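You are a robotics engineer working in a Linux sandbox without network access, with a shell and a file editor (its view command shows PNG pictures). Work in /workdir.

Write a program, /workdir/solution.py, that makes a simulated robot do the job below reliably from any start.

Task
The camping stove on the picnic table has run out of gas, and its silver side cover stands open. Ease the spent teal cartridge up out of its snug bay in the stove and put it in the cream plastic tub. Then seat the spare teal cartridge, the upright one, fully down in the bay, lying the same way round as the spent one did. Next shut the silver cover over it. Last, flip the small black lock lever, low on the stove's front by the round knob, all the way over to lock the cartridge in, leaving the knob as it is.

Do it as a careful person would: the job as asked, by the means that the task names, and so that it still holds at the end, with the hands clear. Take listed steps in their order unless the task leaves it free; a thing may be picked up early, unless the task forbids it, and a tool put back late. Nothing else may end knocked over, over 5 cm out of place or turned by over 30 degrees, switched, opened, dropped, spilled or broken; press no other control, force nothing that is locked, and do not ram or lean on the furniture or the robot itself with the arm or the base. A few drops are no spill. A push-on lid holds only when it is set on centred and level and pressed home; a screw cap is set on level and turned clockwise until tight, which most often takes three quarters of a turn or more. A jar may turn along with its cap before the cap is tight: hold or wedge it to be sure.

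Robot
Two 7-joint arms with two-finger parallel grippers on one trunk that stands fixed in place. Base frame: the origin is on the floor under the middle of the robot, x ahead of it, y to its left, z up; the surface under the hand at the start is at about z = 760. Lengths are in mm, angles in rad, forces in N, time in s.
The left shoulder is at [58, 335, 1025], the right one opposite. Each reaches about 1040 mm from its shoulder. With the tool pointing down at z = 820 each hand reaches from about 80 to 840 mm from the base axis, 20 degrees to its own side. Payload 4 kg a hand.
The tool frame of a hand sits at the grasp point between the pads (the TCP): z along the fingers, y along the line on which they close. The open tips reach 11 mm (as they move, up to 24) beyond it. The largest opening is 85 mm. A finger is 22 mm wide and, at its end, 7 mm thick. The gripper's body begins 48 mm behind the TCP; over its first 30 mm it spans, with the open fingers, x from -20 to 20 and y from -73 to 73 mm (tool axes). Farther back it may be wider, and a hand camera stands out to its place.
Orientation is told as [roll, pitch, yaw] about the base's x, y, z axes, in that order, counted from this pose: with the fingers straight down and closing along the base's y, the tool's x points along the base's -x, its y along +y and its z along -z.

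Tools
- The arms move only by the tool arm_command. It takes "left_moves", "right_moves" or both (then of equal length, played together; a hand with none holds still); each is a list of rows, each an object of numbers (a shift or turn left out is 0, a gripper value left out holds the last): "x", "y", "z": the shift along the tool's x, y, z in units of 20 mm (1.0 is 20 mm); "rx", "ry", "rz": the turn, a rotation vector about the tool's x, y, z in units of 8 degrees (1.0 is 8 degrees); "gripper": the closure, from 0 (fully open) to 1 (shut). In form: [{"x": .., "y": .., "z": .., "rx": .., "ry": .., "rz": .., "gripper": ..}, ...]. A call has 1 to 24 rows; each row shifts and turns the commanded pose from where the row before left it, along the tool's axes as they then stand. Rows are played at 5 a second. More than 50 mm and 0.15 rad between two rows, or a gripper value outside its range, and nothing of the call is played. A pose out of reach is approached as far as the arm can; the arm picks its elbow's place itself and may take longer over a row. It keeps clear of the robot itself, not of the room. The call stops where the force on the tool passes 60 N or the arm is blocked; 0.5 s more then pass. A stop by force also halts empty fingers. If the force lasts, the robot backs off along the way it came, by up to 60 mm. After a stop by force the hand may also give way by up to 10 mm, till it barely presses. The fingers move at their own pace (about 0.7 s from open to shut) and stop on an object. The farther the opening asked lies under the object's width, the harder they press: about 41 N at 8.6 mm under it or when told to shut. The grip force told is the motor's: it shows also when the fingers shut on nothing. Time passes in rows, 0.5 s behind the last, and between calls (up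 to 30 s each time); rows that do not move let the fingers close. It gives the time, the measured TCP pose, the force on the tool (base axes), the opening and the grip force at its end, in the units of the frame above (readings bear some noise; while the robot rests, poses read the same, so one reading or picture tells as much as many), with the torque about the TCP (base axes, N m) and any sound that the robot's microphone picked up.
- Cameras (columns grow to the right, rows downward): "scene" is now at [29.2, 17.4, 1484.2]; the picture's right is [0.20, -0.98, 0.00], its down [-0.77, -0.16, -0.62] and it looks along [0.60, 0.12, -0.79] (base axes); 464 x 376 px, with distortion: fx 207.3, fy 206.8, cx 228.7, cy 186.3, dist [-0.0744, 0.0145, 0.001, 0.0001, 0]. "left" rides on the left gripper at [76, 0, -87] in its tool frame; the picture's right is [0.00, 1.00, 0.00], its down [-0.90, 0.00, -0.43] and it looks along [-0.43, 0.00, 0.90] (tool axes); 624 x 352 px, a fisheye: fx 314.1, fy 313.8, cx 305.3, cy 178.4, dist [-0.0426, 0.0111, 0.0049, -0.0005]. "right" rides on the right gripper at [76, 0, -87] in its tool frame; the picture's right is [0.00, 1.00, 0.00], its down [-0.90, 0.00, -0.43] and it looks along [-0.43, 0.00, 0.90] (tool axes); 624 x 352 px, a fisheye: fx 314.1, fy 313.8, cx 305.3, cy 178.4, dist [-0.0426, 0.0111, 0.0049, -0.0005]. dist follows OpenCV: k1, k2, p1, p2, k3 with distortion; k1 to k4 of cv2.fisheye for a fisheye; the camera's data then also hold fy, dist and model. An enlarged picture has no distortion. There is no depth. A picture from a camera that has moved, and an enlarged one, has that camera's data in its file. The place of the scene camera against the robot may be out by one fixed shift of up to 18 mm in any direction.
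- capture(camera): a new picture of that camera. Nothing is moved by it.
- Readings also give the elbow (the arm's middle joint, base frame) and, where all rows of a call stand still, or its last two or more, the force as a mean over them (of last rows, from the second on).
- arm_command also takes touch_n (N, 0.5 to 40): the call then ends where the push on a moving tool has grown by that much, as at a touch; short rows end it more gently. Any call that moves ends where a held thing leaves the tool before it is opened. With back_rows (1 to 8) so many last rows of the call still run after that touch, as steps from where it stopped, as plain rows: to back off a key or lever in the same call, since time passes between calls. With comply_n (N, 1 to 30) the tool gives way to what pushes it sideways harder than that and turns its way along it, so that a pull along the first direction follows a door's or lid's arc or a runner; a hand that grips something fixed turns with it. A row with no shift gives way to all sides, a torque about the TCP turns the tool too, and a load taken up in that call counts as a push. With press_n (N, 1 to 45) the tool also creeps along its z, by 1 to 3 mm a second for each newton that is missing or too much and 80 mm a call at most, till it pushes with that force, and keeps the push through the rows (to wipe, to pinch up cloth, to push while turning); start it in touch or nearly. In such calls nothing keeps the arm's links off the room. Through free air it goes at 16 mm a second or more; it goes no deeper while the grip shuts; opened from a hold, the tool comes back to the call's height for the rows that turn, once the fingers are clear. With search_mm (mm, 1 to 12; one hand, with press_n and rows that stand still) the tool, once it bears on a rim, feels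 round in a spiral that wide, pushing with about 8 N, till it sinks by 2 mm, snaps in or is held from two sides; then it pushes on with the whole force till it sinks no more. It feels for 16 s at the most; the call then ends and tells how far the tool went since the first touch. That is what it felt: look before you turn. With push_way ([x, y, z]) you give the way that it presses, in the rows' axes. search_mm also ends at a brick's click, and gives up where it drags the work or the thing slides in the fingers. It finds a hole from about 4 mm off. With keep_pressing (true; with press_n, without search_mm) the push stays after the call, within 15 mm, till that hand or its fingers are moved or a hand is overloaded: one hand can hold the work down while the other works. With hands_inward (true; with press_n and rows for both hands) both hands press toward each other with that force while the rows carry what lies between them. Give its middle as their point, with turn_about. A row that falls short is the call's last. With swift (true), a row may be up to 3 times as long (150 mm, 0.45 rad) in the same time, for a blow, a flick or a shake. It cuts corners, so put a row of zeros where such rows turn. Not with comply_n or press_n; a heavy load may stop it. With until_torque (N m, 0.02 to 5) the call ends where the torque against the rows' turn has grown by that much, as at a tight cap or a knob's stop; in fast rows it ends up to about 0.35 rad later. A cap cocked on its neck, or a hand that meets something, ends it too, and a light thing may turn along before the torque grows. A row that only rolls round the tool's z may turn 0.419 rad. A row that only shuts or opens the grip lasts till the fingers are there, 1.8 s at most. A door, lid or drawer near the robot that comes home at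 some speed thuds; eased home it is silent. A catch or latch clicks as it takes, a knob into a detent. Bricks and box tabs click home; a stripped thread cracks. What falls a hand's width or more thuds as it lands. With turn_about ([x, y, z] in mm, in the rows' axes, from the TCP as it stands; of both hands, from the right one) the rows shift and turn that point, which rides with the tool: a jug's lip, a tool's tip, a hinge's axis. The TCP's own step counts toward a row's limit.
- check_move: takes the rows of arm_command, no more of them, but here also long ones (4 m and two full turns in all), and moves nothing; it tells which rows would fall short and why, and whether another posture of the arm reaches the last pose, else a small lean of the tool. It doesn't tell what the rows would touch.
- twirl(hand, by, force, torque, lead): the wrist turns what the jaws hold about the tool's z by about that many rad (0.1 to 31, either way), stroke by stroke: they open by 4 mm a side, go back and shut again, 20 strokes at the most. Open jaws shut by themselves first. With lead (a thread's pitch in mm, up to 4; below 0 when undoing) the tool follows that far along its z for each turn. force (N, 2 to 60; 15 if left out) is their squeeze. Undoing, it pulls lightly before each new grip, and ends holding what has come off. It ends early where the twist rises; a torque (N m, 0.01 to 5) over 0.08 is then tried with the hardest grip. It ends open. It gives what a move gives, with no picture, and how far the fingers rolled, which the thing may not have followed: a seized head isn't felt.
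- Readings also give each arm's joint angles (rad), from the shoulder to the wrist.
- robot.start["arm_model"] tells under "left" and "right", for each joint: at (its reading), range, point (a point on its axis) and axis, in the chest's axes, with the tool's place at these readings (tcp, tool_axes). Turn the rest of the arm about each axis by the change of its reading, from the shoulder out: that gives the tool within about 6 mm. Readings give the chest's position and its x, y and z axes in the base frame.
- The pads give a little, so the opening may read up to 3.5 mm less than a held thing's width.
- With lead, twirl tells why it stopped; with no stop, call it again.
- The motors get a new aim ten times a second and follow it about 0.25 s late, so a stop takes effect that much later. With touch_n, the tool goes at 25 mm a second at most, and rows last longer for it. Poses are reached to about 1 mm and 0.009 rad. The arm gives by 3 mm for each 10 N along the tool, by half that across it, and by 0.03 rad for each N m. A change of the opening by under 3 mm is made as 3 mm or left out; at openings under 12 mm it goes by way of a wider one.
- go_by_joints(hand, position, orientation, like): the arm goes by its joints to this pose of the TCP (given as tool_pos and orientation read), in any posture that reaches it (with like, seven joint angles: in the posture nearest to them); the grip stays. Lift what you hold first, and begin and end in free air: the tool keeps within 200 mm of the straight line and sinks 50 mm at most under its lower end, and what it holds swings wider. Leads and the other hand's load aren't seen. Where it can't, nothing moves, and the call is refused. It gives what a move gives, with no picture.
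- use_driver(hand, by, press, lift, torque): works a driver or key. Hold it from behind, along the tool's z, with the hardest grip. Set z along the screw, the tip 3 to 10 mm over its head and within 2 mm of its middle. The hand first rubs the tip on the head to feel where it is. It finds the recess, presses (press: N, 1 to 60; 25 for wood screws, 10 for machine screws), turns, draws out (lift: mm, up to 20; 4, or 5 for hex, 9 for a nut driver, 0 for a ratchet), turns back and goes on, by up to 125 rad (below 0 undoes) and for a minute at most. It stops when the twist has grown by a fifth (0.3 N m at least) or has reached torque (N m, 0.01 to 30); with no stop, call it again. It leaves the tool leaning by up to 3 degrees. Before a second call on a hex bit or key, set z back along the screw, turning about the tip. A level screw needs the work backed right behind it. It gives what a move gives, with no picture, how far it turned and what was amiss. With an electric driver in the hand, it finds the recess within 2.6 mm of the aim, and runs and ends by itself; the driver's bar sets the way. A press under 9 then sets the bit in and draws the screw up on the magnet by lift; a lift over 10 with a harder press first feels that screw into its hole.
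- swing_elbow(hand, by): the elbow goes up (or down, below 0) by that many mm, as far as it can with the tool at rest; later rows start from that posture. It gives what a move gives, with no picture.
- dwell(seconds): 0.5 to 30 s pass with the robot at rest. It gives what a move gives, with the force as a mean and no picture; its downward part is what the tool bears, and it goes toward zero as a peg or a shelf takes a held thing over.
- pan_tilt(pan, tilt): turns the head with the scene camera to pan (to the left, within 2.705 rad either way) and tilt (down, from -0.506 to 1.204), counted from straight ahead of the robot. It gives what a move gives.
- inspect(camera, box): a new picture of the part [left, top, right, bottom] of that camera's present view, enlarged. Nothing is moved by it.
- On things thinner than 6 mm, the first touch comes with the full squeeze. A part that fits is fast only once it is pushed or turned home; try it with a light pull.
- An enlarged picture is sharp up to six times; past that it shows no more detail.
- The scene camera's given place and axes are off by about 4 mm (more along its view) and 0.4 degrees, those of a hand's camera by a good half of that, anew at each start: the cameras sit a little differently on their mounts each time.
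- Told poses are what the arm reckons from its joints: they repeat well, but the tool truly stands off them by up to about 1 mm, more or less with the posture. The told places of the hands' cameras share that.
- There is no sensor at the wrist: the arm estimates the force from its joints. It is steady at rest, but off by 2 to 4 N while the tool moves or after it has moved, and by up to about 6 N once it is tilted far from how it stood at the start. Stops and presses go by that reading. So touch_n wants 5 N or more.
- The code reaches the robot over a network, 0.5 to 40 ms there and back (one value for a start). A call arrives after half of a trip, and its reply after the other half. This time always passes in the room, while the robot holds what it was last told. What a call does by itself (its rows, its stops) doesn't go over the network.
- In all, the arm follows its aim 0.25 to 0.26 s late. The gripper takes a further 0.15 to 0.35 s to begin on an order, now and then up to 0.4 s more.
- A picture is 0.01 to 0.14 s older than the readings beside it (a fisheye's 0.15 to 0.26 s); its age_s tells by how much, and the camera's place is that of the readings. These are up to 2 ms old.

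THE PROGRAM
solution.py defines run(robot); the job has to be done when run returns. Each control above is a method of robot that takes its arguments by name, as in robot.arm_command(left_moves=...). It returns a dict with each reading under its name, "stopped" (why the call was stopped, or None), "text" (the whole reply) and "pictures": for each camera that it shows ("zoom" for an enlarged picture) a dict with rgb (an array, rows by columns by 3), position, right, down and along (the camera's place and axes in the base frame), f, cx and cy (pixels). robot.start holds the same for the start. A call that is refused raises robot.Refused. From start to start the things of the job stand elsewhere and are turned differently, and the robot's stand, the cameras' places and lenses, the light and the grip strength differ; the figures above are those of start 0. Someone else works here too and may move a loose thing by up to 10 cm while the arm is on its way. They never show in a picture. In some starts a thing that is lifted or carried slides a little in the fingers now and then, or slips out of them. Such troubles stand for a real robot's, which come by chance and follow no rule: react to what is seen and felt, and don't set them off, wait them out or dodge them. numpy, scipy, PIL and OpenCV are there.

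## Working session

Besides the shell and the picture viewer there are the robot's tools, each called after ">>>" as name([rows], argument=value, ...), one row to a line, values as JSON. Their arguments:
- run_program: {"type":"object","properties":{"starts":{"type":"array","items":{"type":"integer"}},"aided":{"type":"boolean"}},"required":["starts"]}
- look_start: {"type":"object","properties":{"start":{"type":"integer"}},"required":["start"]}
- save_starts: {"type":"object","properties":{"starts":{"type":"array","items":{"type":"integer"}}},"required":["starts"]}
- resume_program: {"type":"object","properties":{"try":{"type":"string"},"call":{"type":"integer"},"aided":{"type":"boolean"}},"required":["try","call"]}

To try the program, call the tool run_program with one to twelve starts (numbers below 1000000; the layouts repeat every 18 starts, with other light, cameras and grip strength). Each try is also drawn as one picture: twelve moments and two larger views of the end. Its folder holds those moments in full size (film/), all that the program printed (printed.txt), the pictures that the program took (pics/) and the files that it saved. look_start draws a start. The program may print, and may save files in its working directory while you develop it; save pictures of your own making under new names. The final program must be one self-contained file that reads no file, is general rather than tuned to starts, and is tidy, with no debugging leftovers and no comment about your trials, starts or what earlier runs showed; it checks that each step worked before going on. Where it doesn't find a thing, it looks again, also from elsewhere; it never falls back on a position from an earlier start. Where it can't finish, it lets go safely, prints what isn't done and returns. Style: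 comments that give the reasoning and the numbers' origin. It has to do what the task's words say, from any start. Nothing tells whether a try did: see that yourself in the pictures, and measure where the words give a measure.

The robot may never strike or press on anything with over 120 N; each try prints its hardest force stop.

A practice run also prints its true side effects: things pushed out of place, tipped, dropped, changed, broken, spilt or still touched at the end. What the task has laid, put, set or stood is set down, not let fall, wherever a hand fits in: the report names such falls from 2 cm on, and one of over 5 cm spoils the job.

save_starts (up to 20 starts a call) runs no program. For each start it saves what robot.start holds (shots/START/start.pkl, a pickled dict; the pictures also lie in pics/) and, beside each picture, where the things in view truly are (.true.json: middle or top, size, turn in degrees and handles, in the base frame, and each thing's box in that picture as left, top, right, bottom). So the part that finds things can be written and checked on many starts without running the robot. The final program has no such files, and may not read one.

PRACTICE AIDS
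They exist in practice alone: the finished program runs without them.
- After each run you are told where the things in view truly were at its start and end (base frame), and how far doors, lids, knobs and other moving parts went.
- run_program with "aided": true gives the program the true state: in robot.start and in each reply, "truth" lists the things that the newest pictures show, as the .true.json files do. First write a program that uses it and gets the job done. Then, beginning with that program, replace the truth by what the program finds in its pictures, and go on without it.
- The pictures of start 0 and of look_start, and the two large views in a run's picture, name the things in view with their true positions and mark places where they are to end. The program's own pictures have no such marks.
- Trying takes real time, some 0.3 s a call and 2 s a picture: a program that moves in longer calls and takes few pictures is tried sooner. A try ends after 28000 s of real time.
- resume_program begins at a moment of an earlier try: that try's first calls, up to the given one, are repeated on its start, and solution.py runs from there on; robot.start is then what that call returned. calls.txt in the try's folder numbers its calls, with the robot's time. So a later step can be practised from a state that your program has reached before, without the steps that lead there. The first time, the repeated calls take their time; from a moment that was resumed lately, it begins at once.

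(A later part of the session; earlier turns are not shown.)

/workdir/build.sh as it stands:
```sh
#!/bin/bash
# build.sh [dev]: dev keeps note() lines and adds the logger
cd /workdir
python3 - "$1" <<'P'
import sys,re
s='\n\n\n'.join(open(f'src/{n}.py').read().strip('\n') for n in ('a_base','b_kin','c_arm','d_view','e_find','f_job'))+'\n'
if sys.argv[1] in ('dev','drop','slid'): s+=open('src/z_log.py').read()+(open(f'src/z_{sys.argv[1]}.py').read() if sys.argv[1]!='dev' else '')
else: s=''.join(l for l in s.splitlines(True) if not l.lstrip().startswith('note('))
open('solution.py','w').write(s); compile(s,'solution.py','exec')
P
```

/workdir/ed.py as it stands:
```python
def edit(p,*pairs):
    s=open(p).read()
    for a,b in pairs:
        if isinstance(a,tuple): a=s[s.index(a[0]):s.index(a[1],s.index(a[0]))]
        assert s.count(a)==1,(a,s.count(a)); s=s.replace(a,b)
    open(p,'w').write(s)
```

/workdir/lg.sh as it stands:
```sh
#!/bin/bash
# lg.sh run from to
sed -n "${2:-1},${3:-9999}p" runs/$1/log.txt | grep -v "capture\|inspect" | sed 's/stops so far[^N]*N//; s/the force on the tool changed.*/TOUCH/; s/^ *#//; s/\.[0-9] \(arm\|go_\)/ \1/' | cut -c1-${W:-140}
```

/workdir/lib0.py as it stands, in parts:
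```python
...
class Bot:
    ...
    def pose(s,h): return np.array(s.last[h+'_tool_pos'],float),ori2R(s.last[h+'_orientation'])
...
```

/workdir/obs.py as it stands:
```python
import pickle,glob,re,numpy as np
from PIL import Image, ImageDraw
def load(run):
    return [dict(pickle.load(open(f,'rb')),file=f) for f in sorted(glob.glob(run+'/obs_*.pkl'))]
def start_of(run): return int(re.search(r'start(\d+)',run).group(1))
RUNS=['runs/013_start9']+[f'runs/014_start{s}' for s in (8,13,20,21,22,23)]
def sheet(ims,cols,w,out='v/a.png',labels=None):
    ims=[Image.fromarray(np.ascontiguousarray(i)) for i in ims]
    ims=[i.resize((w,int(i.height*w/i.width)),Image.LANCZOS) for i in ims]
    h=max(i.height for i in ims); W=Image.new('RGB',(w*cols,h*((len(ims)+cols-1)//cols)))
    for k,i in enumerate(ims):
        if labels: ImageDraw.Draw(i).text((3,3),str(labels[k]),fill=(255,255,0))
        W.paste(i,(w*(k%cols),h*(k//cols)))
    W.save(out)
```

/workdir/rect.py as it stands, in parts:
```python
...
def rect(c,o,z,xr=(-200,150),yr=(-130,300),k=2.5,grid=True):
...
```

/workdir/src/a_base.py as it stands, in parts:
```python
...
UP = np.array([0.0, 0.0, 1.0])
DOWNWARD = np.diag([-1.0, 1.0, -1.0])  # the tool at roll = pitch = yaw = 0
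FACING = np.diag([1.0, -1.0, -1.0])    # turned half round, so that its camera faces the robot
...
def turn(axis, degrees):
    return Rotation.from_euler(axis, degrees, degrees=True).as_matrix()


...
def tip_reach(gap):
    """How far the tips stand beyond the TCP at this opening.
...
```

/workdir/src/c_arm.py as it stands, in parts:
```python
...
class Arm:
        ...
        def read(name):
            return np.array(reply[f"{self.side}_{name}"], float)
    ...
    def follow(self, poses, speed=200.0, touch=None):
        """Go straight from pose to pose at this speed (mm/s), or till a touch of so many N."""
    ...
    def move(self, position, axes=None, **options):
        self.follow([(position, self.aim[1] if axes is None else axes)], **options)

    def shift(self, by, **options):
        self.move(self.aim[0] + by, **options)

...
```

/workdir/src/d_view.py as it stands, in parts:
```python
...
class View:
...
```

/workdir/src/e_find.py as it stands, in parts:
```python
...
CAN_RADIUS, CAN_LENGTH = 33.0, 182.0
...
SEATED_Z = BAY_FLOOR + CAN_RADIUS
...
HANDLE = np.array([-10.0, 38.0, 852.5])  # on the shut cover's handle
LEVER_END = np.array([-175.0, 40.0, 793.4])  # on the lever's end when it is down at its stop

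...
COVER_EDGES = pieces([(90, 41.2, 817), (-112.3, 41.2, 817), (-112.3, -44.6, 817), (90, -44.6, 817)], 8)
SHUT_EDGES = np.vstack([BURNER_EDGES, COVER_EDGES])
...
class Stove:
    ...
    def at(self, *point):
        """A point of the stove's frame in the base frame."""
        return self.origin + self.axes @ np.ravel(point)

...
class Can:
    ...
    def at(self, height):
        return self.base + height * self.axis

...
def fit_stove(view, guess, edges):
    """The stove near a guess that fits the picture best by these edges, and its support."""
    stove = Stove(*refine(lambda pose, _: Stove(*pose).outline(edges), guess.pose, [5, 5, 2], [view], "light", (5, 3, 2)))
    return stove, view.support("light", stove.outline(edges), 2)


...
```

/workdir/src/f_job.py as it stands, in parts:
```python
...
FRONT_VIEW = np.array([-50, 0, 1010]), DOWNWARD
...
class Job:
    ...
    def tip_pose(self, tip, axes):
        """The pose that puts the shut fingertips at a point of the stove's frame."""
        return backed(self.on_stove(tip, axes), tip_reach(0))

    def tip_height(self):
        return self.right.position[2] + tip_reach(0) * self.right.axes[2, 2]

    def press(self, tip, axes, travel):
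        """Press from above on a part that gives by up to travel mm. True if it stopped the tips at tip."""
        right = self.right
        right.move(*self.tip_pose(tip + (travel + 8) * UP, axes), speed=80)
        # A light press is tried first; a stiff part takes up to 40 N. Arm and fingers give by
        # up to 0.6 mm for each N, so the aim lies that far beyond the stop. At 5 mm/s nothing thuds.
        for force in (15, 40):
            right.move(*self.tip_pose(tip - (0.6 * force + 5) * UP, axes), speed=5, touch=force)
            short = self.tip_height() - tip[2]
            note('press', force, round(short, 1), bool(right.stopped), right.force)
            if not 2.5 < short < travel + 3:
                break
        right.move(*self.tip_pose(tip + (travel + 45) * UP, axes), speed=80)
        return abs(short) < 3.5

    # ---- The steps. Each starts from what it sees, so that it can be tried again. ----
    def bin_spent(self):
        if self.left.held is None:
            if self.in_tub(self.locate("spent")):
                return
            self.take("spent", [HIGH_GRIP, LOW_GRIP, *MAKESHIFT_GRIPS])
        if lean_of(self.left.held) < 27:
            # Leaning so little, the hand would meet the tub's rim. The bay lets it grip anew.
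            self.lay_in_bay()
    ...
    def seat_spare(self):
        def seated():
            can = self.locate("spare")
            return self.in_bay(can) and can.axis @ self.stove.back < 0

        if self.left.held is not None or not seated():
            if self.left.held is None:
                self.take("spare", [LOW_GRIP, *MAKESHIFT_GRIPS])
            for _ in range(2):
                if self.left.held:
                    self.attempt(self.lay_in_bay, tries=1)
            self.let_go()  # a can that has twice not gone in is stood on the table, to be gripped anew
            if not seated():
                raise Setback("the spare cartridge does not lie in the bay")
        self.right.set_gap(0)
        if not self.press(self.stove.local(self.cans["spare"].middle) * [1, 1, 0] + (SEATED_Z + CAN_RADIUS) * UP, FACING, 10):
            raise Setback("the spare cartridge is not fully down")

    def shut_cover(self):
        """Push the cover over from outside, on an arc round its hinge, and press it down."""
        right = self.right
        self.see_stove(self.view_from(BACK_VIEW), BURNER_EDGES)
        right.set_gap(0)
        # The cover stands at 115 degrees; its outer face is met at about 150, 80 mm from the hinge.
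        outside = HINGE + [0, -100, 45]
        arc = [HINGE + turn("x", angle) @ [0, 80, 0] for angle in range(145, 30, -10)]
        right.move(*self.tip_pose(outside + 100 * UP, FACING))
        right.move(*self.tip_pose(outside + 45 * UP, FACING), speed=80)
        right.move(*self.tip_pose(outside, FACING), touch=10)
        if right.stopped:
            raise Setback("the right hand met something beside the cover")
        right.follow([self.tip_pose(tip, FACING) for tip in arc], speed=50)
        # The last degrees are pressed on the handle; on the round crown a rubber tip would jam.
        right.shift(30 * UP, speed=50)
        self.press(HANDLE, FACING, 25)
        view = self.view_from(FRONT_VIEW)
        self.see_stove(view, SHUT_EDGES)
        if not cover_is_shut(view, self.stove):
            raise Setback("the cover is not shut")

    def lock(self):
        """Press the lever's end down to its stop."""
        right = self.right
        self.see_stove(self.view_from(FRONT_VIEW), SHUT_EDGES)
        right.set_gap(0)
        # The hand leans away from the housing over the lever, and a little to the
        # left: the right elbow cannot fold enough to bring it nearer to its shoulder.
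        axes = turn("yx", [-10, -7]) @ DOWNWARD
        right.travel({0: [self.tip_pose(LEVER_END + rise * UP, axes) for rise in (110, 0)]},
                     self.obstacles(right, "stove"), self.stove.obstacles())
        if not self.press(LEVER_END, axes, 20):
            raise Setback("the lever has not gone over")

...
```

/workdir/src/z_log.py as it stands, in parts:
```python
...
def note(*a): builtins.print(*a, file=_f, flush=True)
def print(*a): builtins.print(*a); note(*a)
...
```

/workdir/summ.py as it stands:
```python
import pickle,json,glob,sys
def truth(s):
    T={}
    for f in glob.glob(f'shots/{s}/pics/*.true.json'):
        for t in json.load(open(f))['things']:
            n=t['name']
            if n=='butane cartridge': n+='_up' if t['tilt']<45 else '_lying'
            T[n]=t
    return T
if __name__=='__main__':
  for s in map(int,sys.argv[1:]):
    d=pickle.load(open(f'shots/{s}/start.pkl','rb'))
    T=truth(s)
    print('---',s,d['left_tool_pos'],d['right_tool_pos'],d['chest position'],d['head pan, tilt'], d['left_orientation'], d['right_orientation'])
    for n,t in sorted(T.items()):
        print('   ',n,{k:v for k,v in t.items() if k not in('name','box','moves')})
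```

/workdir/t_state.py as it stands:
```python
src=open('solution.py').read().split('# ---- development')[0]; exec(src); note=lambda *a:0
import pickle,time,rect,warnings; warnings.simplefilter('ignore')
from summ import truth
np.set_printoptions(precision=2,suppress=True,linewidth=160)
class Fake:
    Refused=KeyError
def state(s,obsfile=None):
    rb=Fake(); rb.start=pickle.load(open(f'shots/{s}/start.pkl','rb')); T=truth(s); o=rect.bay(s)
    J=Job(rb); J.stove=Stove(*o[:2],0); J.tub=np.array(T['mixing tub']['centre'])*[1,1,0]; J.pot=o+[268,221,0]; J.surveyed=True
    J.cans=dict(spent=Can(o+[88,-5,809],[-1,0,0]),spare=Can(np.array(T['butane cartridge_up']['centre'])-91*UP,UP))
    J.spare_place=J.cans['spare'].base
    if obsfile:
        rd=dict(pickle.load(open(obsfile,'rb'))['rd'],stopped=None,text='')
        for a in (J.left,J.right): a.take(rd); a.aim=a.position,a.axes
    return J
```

```bash
cd /workdir; for s in 116 117 118 119 120 121 122 123; do echo $s $(grep "^press\|^cover" runs/033_start$s/log.txt | cut -d' ' -f2-4 | cut -c1-14| tr '\n' ';') $(grep -c "thud" runs/033_start$s/log.txt); done; n=$(grep -n "^cover" runs/033_start116/log.txt | head -1 | cut -d: -f1); W=130 ./lg.sh 033_start116 $((n-14)) $((n+32))
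```

```text
116 15 -0.6 False;15 -0.4 True;[0.27] 1.0;15 -8.8 False;15 -0.5 True; 0
117 15 -0.9 False;15 -0.7 True;[-0.6] 1.0;15 0.2 True; 0
118 15 -1.4 True;15 -1.2 True;[-0.44] 1.0;15 -0.3 True; 0
119 15 -1.9 False;15 -1.6 True;[0.23] 1.0;15 0.6 True; 0
120 15 -1.0 True;15 -1.2 True;[-0.33] 1.0;15 -0.5 True; 0
121 15 -1.3 False;15 -0.9 True;[-0.06] 1.0;15 -0.5 True; 1
122 15 -1.9 False;15 -1.3 True;[0.19] 1.0;15 -0.8 True; 1
123 15 -1.4 True;15 -1.1 True;[-0.13] 1.0;15 -0.4 True; 1
98 176 arm r 440.4 -97.2 987.4 o 0 0 180 F -1.4 0.8 1.1 gap 0.0 21
99 178 arm r 440.8 -97.2 931.7 o 0 0 180 F -1.0 1.5 1.4 gap 0.0 21
100 180 arm r 441.0 -96.5 887.5 o 0 0 180 F -1.6 1.0 0.9 gap 0.0 21
101 185 arm r 442.0 59.8 898.7 o 0 0 180 F -1.0 1.4 1.1 gap 0.0 22
102 186 arm r 441.8 69.4 888.4 o 0 0 180 F -1.1 0.4 1.4 gap 0.0 22
103 187 arm r 442.3 69.3 919.0 o 0 0 180 F -1.7 0.8 0.8 gap 0.0 22
104 188 arm r 444.4 85.2 910.1 o 0 0 180 F -1.6 -0.8 1.1 gap 0.0 22
105 193 arm r 444.7 85.3 886.2 o 0 0 180 F -1.1 2.0 1.4 gap 0.0 21
106 198 arm r 444.4 85.5 876.6 o 0 0 180 F -1.4 -0.9 2.7 gap 0.0 16  TOUCH
press 15 -0.4 True [-1.4 -0.9  2.7]
107 199 arm r 444.3 84.3 946.9 o 0 0 179 F -1.6 0.9 0.2 gap 0.0 21
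108 208 go_ r 404.1 48.1 1010.1 o 0 0 -1 F -1.0 0.1 0.7 gap 0.0 21
stove [1.73 0.76 0.58] 0.86 141
cover [0.27] 1.0
111 211 arm r 404.1 48.2 1010.0 o 0 0 -1 F -1.0 0.2 0.7 gap 85.2 0
stove [-0.03 -0.05 -0.02] 0.87 141
114 214 arm r 404.0 48.2 1010.0 o 0 0 -1 F -1.1 0.2 0.6 gap 0.0 22
115 216 go_ r 275.8 90.5 926.7 o -7 -10 1 F -2.1 2.0 0.0 gap 0.0 22
116 218 arm r 277.2 92.1 845.8 o -7 -10 1 F -2.7 0.7 0.2 gap 0.0 21
117 223 arm r 276.8 91.3 822.3 o -7 -10 1 F -2.5 -0.5 2.0 gap 0.0 21
     TRUE car[453, 47, 809] y89 t90
118 227 arm r 275.4 97.0 808.5 o -6 -10 2 F -3.5 8.2 9.1 gap 0.0 21 heard: click
     TRUE car[436, 46, 809] y90 t90
press 15 -8.8 False [-3.5  8.2  9.1]
119 229 arm r 276.3 91.0 881.7 o -7 -10 1 F -3.4 1.5 0.6 gap 0.0 21
     TRUE car[438, 44, 809] y90 t90 sto[442, 164, 807] y-89 t0
Setback: the lever has not gone over.
120 230 arm r 262.3 101.1 959.6 o -7 -10 1 F -0.7 0.1 -0.3 gap 0.0 21
121 232 arm r 262.2 100.8 959.2 o -7 -10 1 F -1.9 0.7 0.2 gap 84.7 0
122 234 go_ r 405.5 47.8 1010.2 o 0 0 0 F -2.0 1.1 0.2 gap 84.7 0
stove [ 1.56 -2.79  0.87] 0.87 141
125 237 arm r 405.2 47.8 1010.2 o 0 0 0 F -2.0 1.2 0.2 gap 0.0 20
126 239 go_ r 277.2 85.7 927.2 o -7 -10 2 F -2.5 2.4 -0.1 gap 0.0 20
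127 241 arm r 277.5 85.1 845.5 o -7 -10 2 F -1.1 0.5 1.6 gap 0.0 20
128 246 arm r 276.8 84.4 820.7 o -7 -10 2 F -1.7 1.5 0.0 gap 0.0 20
129 249 arm r 275.8 84.9 816.8 o -7 -10 2 F -3.2 0.8 1.9 gap 0.0 20  TOUCH
press 15 -0.5 True [-3.2  0.8  1.9]
130 251 arm r 278.4 84.8 882.8 o -7 -10 2 F -3.0 1.0 0.0 gap 0.0 20
131 252 arm r 265.1 94.9 960.4 o -7 -10 2 F -1.7 1.3 -0.1 gap 0.0 21
132 254 arm r 265.1 94.9 960.4 o -7 -10 2 F -1.9 1.2 0.0 gap 85.2 0
133 256 go_ r 519.7 -125.8 1103.1 o 5 -17 -35 F -2.3 1.7 -0.5 gap 85.2 0
134 258 go_ r 530.6 -483.1 1248.2 o 19 -22 -75 F -3.5 1.3 0.0 gap 85.2 0
135 260 go_ r 329.6 -620.5 1150.0 o 0 0 -120 F -1.1 1.4 1.4 gap 85.2 0
Done.
```

```bash
cd /workdir; cat > t7.py <<'E'
exec(open('t_state.py').read())
import glob,re
from obs import load
for r in sorted(glob.glob('runs/02[5-8]_start*')+glob.glob('runs/03[23]_start*')):
    s=int(r.split('start')[1]); o=rect.bay(s%18)
    L=[l for l in open(r+'/log.txt') if re.search(r'arm r .* o -[67] -(9|10) ',l)]
    if len(L)<3: continue
    w=L[1].split(); tcp=np.array(w[4:7],float); tip=tcp+tip_reach(0)*(turn('yx',[-10,-7])@DOWNWARD)[:,2]
    w2=L[2].split(); d=np.array(w2[4:7],float)-tcp
    ob=load(r)[-1]; v=View(ob['pic']); rd=ob['rd']; p=np.array(rd['right_tool_pos']); yaw=np.degrees(rd['right_orientation'][2])
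    g=Stove(*(p[:2]-(turn('z',yaw)@FRONT_VIEW[0])[:2]),yaw)
    a=fit_stove(v,g,SHUT_EDGES)[0]; b=fit_stove(v,g,COVER_EDGES)[0]
    print(r[5:],'tip',(tip-o)[:2].round(1),'slide',d[:2].round(1),'| yaw',a.pose[2].round(1),b.pose[2].round(1),'lever y',(a.at(LEVER_END)-o)[1].round(1),(b.at(LEVER_END)-o)[1].round(1))
E
python3 t7.py; grep -h thud runs/033_start12*/log.txt | cut -c1-140
```

```text
025_start11 tip [-175.6   38.6] slide [1.  0.3] | yaw 0.0 -0.2 lever y 38.8 40.0
025_start13 tip [-175.1   39.3] slide [1.4 1.2] | yaw -0.2 -0.1 lever y 41.0 40.8
025_start14 tip [-175.9   39.6] slide [1.1 1. ] | yaw -0.1 -0.2 lever y 38.1 38.2
025_start15 tip [-174.5   40.3] slide [0.6 1.1] | yaw -0.3 -0.2 lever y 42.1 41.7
025_start16 tip [-175.6   33.9] slide [1.7 0.5] | yaw 0.2 0.2 lever y 30.9 31.1
025_start17 tip [-175.6   39.3] slide [2.5 1.3] | yaw -0.1 -0.0 lever y 42.5 42.3
025_start26 tip [-174.3   38. ] slide [-0.3  1.2] | yaw 0.4 0.1 lever y 37.5 38.9
025_start27 tip [-175.4   39.8] slide [0.2 0.7] | yaw -0.1 -0.1 lever y 40.8 40.6
025_start3 tip [-176.2   40.5] slide [ 0.9 -0.3] | yaw 0.0 -0.1 lever y 39.5 39.9
025_start8 tip [-175.3   39. ] slide [1.8 1.2] | yaw 0.1 -0.2 lever y 38.1 39.9
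025_start9 tip [-174.7   40.3] slide [1.9 0.4] | yaw -0.1 -0.1 lever y 40.9 41.4
026_start12 tip [-175.8   39.2] slide [1.3 1.4] | yaw -0.1 -0.0 lever y 40.7 40.5
026_start28 tip [-174.1   39.3] slide [-0.2  1.2] | yaw -0.2 -0.2 lever y 40.0 39.7
026_start29 tip [-175.4   39.5] slide [ 1.  -0.5] | yaw 0.3 0.2 lever y 37.7 38.2
026_start31 tip [-174.6   40.2] slide [-0.3  0. ] | yaw -0.1 -0.0 lever y 39.1 39.0
026_start33 tip [-176.5   38.9] slide [ 1.2 -0.1] | yaw -0.1 -0.0 lever y 38.9 38.5
  #102 178.1 arm r 532.4 -98.3 876.1 o 0 0 179 F 0.5 0.4 2.7 gap 0.0 9 heard: thud  the force on the tool changed by as much as was asked; t
  #103 186.5 arm r 493.7 77.1 875.7 o 0 0 179 F -0.9 1.1 3.2 gap 0.0 23 heard: thud  the force on the tool changed by as much as was asked; 
  #102 182.6 arm r 495.8 -32.8 875.9 o 0 0 180 F 0.6 0.5 2.0 gap 0.0 22 heard: thud  the force on the tool changed by as much as was asked; Traceback (most recent call last):
  File "/workdir/t7.py", line 6, in <module>
    L=[l for l in open(r+'/log.txt') if re.search(r'arm r .* o -[67] -(9|10) ',l)]
                  ~~~~^^^^^^^^^^^^^^
FileNotFoundError: [Errno 2] No such file or directory: 'runs/027_start11/log.txt'
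```

```bash
cd /workdir; sed -i "s/runs\/02\[5-8\]_start/runs\/028_start/" t7.py; python3 t7.py; for s in 121 122 118; do n=$(grep -n "^cover" runs/033_start$s/log.txt | head -1 | cut -d: -f1); W=110 ./lg.sh 033_start$s $((n-13)) $((n-4)); done
```

```text
028_start104 tip [-175.8   39.6] slide [-0.9 -0.3] | yaw -0.5 -0.3 lever y 38.2 37.4
028_start105 tip [-175.1   39.5] slide [1.1 0.9] | yaw 0.1 0.1 lever y 42.1 41.7
028_start107 tip [-175.5   40.8] slide [ 0.7 -0.6] | yaw -0.4 -0.2 lever y 42.0 41.0
028_start108 tip [-175.9   41.1] slide [-1.4  1.2] | yaw -0.4 -0.3 lever y 42.5 42.1
028_start109 tip [-175.9   40.9] slide [-0.7  0.2] | yaw 0.1 -0.1 lever y 40.7 41.2
028_start110 tip [-176.1   40.5] slide [1.3 0.2] | yaw -0.2 -0.1 lever y 41.9 41.8
028_start111 tip [-175.4   40. ] slide [-0.6 -0.2] | yaw 0.5 0.3 lever y 36.4 37.5
028_start112 tip [-176.2   39. ] slide [-0.5  0.2] | yaw 0.3 -0.1 lever y 38.2 39.9
028_start113 tip [-176.2   39.3] slide [-0.6 -0.3] | yaw -0.2 -0.3 lever y 37.9 38.2
028_start114 tip [-175.3   40.1] slide [-0.6  0.1] | yaw -0.0 -0.3 lever y 40.6 42.1
028_start115 tip [-176.    41.9] slide [-0.5 -0.3] | yaw -0.1 0.0 lever y 42.4 42.0
032_start106 tip [-176.4   39. ] slide [-0.2 -1.3] | yaw 0.2 0.3 lever y 39.1 38.9
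032_start109 tip [-176.3   40.7] slide [-0.6  0.4] | yaw 0.2 -0.0 lever y 40.4 41.4
032_start2 tip [-175.4   39.4] slide [-0.7  0. ] | yaw -0.1 -0.1 lever y 41.7 42.0
032_start4 tip [-178.4   40.8] slide [0.  0.3] | yaw 0.1 -0.5 lever y 35.5 38.2
032_start5 tip [-176.    39.6] slide [-1.   0.5] | yaw -0.4 -0.3 lever y 40.3 39.8
032_start8 tip [-175.2   40. ] slide [-0.9 -0.2] | yaw 0.3 0.2 lever y 38.2 39.4
033_start116 tip [-176.    41.4] slide [-1.4  5.7] | yaw 0.6 0.8 lever y 36.1 35.2
033_start117 tip [-175.4   38.3] slide [-0.1  0.1] | yaw -0.2 -0.2 lever y 40.9 40.7
033_start118 tip [-174.7   39.3] slide [1.2 1.2] | yaw -0.1 -0.0 lever y 42.1 41.7
033_start119 tip [-172.1   41.9] slide [-13.2   8.7] | yaw 0.0 0.2 lever y 46.3 45.7
033_start120 tip [-175.1   40.7] slide [-1.1 -0.6] | yaw -0.7 -0.6 lever y 40.7 40.4
033_start121 tip [-175.4   39.4] slide [-0.9  0.1] | yaw -0.2 -0.1 lever y 42.0 41.5
033_start122 tip [-176.5   40.1] slide [-0.4  0.2] | yaw 0.1 -0.1 lever y 39.9 40.5
033_start123 tip [-187.6   48.4] slide [0.2 0.1] | yaw -0.1 -0.1 lever y 38.0 38.0
95 157 arm r 528.0 -281.0 932.2 o 0 0 179 F -0.7 -0.8 0.7 gap 0.0 10
96 159 arm r 527.7 -280.8 887.3 o 0 0 179 F 0.8 -0.7 0.9 gap 0.0 10
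97 165 arm r 530.0 -124.3 898.0 o 0 0 179 F 0.2 0.0 1.3 gap 0.0 10
98 166 arm r 530.1 -114.7 888.1 o 0 0 179 F 0.6 -1.0 1.7 gap 0.0 10
99 167 arm r 530.3 -114.9 918.4 o 0 0 179 F 0.3 -0.2 1.1 gap 0.0 10
100 168 arm r 532.3 -98.8 909.9 o 0 0 179 F 1.4 -0.2 1.9 gap 0.0 10
101 173 arm r 532.4 -97.8 886.7 o 0 0 179 F -0.4 2.6 2.9 gap 0.0 10
102 178 arm r 532.4 -98.3 876.1 o 0 0 179 F 0.5 0.4 2.7 gap 0.0 9 heard: thud  TOUCH
press 15 -0.9 True [0.5 0.4 2.7]
103 179 arm r 533.2 -99.2 947.6 o 0 0 179 F 0.3 -0.1 1.3 gap 0.0 10
96 165 arm r 488.5 -105.2 933.3 o 0 0 179 F -0.7 -0.4 0.7 gap 0.0 23
97 167 arm r 488.5 -105.1 888.0 o 0 0 179 F -0.3 -0.4 1.7 gap 0.0 23
98 173 arm r 490.7 51.9 899.3 o 0 0 179 F -1.0 0.1 1.3 gap 0.0 23
99 174 arm r 491.0 61.0 888.4 o 0 0 179 F -0.2 -0.8 1.9 gap 0.0 23
100 175 arm r 491.4 61.1 918.7 o 0 0 179 F -0.8 0.8 -1.4 gap 0.0 23
101 176 arm r 493.7 77.0 910.1 o 0 0 179 F -0.9 -0.6 0.7 gap 0.0 23
102 181 arm r 493.8 77.9 887.0 o 0 0 179 F 0.9 2.0 4.3 gap 0.0 18
103 186 arm r 493.7 77.1 875.7 o 0 0 179 F -0.9 1.1 3.2 gap 0.0 23 heard: thud  TOUCH
press 15 -1.3 True [-0.9  1.1  3.2]
104 188 arm r 494.1 76.6 947.0 o 1 0 179 F -0.4 -1.6 -1.0 gap 0.0 23
102 188 arm r 444.0 -159.9 931.8 o 0 0 180 F 2.5 0.9 1.3 gap 0.0 26
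103 191 arm r 444.3 -159.7 887.4 o 0 0 180 F 0.9 0.6 1.3 gap 0.0 26
104 196 arm r 445.2 -2.5 898.6 o 0 0 180 F 0.8 0.0 0.1 gap 0.0 25
105 197 arm r 445.5 6.0 887.5 o 0 0 180 F 0.7 0.3 1.7 gap 0.0 25
106 198 arm r 445.3 5.8 918.5 o 0 0 180 F 0.2 0.5 -0.4 gap 0.0 25
107 199 arm r 446.7 22.2 908.9 o 0 0 180 F -0.3 0.4 -0.8 gap 0.0 25
108 204 arm r 447.4 22.4 885.7 o 0 0 180 F 1.2 1.2 1.3 gap 0.0 25
109 209 arm r 447.4 22.2 875.8 o 0 0 180 F 0.1 0.3 0.8 gap 0.0 21  TOUCH
press 15 -1.2 True [0.1 0.3 0.8]
110 210 arm r 447.3 23.2 946.7 o 0 0 179 F 0.7 1.5 -0.3 gap 0.0 26
```

```bash
cd /workdir; python3 - <<'E'
import json,glob
for f in glob.glob('shots/8/pics/*.true.json')[:3]:
    d=json.load(open(f)); d=d if isinstance(d,list) else d.get('things',d)
    for t in d:
        if 'lever' in t['name']: print({k:v for k,v in t.items() if k!='box'}); break
E
python3 - <<'E'
from ed import edit
edit('/workdir/src/f_job.py',
(('    def press(self, tip, axes, travel):','    # ---- The steps.'),
'''    def press(self, tip, axes, stroke):
        """Press down a part that may stand as far off as stroke (stove's frame). True if it stopped the tips at tip."""
        right = self.right
        right.move(*self.tip_pose(tip + stroke, axes), speed=80)
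        # A light press is tried first; a stiff part takes up to 40 N. Arm and fingers give by
        # up to 0.6 mm for each N, so the aim lies that far beyond the stop. At 5 mm/s nothing thuds.
        for force in (15, 40):
            right.follow([self.tip_pose(tip - depth * UP, axes) for depth in (0, 0.6 * force + 5)], speed=5, touch=force)
            short = self.tip_height() - tip[2]
            note('press', force, round(short, 1), bool(right.stopped), right.force)
            if not 2.5 < short < stroke[2] - 5:
                break
        right.move(*self.tip_pose(tip + (stroke[2] + 35) * UP, axes), speed=80)
        return abs(short) < 3.5

'''),
('(SEATED_Z + CAN_RADIUS) * UP, FACING, 10)','(SEATED_Z + CAN_RADIUS) * UP, FACING, 18 * UP)'),
('''        # The last degrees are pressed on the handle; on the round crown a rubber tip would jam.
        right.shift(30 * UP, speed=50)
        self.press(HANDLE, FACING, 25)
''','''        # The last degrees are pressed on the handle, along its arc; on the round crown a rubber tip would jam.
        right.shift(30 * UP, speed=50)
        self.press(HANDLE, FACING, [0, -14, 30])
'''),
('self.press(LEVER_END, axes, 20)','self.press(LEVER_END, axes, 28 * UP)'))
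E
```

```text
{'name': 'cartridge lock lever', 'centre': [289.0, 86.0, 802.0], 'handles': [[284.0, 86.0, 805.0]], 'moves': 'turns', 'axis': [0.0, -1.0, 0.0], 'pivot': [303.0, 86.0, 796.0], 'now': 0.0, 'shut_open': [0.0, 50.0]}
{'name': 'cartridge lock lever', 'centre': [289.0, 86.0, 802.0], 'handles': [[284.0, 86.0, 805.0]], 'moves': 'turns', 'axis': [0.0, -1.0, 0.0], 'pivot': [303.0, 86.0, 796.0], 'now': 0.0, 'shut_open': [0.0, 50.0]}
{'name': 'cartridge lock lever', 'centre': [289.0, 86.0, 802.0], 'handles': [[284.0, 86.0, 805.0]], 'moves': 'turns', 'axis': [0.0, -1.0, 0.0], 'pivot': [303.0, 86.0, 796.0], 'now': 0.0, 'shut_open': [0.0, 50.0]}
```

```bash
cd /workdir; sed -i 's/LEVER_END = np.array(\[-175.0, 40.0, 793.4\])/LEVER_END = np.array([-175.0, 38.5, 793.4])/' src/e_find.py; ./build.sh dev; grep -n "LEVER_END =" solution.py; cat > sm.sh <<'E'
#!/bin/bash
for r in runs/$1_start*; do echo ${r#*start} $(grep "^press\|^cover" $r/log.txt | cut -d' ' -f2-3 | cut -c1-8| tr '\n' ';') thuds $(grep -c "thud" $r/log.txt) clicks $(grep -c "click" $r/log.txt) laid $(grep "^laid" $r/log.txt | sed 's/.*\] \(-\?[0-9]*\.[0-9]\)[0-9]* \([0-9]*\).*/\1,\2/') lean $(grep "^grip" $r/log.txt | sed 's/.*\] \([-0-9]*\)\.[0-9] \([-0-9.]*\) was.*/\1\/\2/'); done
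E
chmod +x sm.sh
```

```text
557:LEVER_END = np.array([-175.0, 38.5, 793.4])  # on the lever's end when it is down at its stop
```

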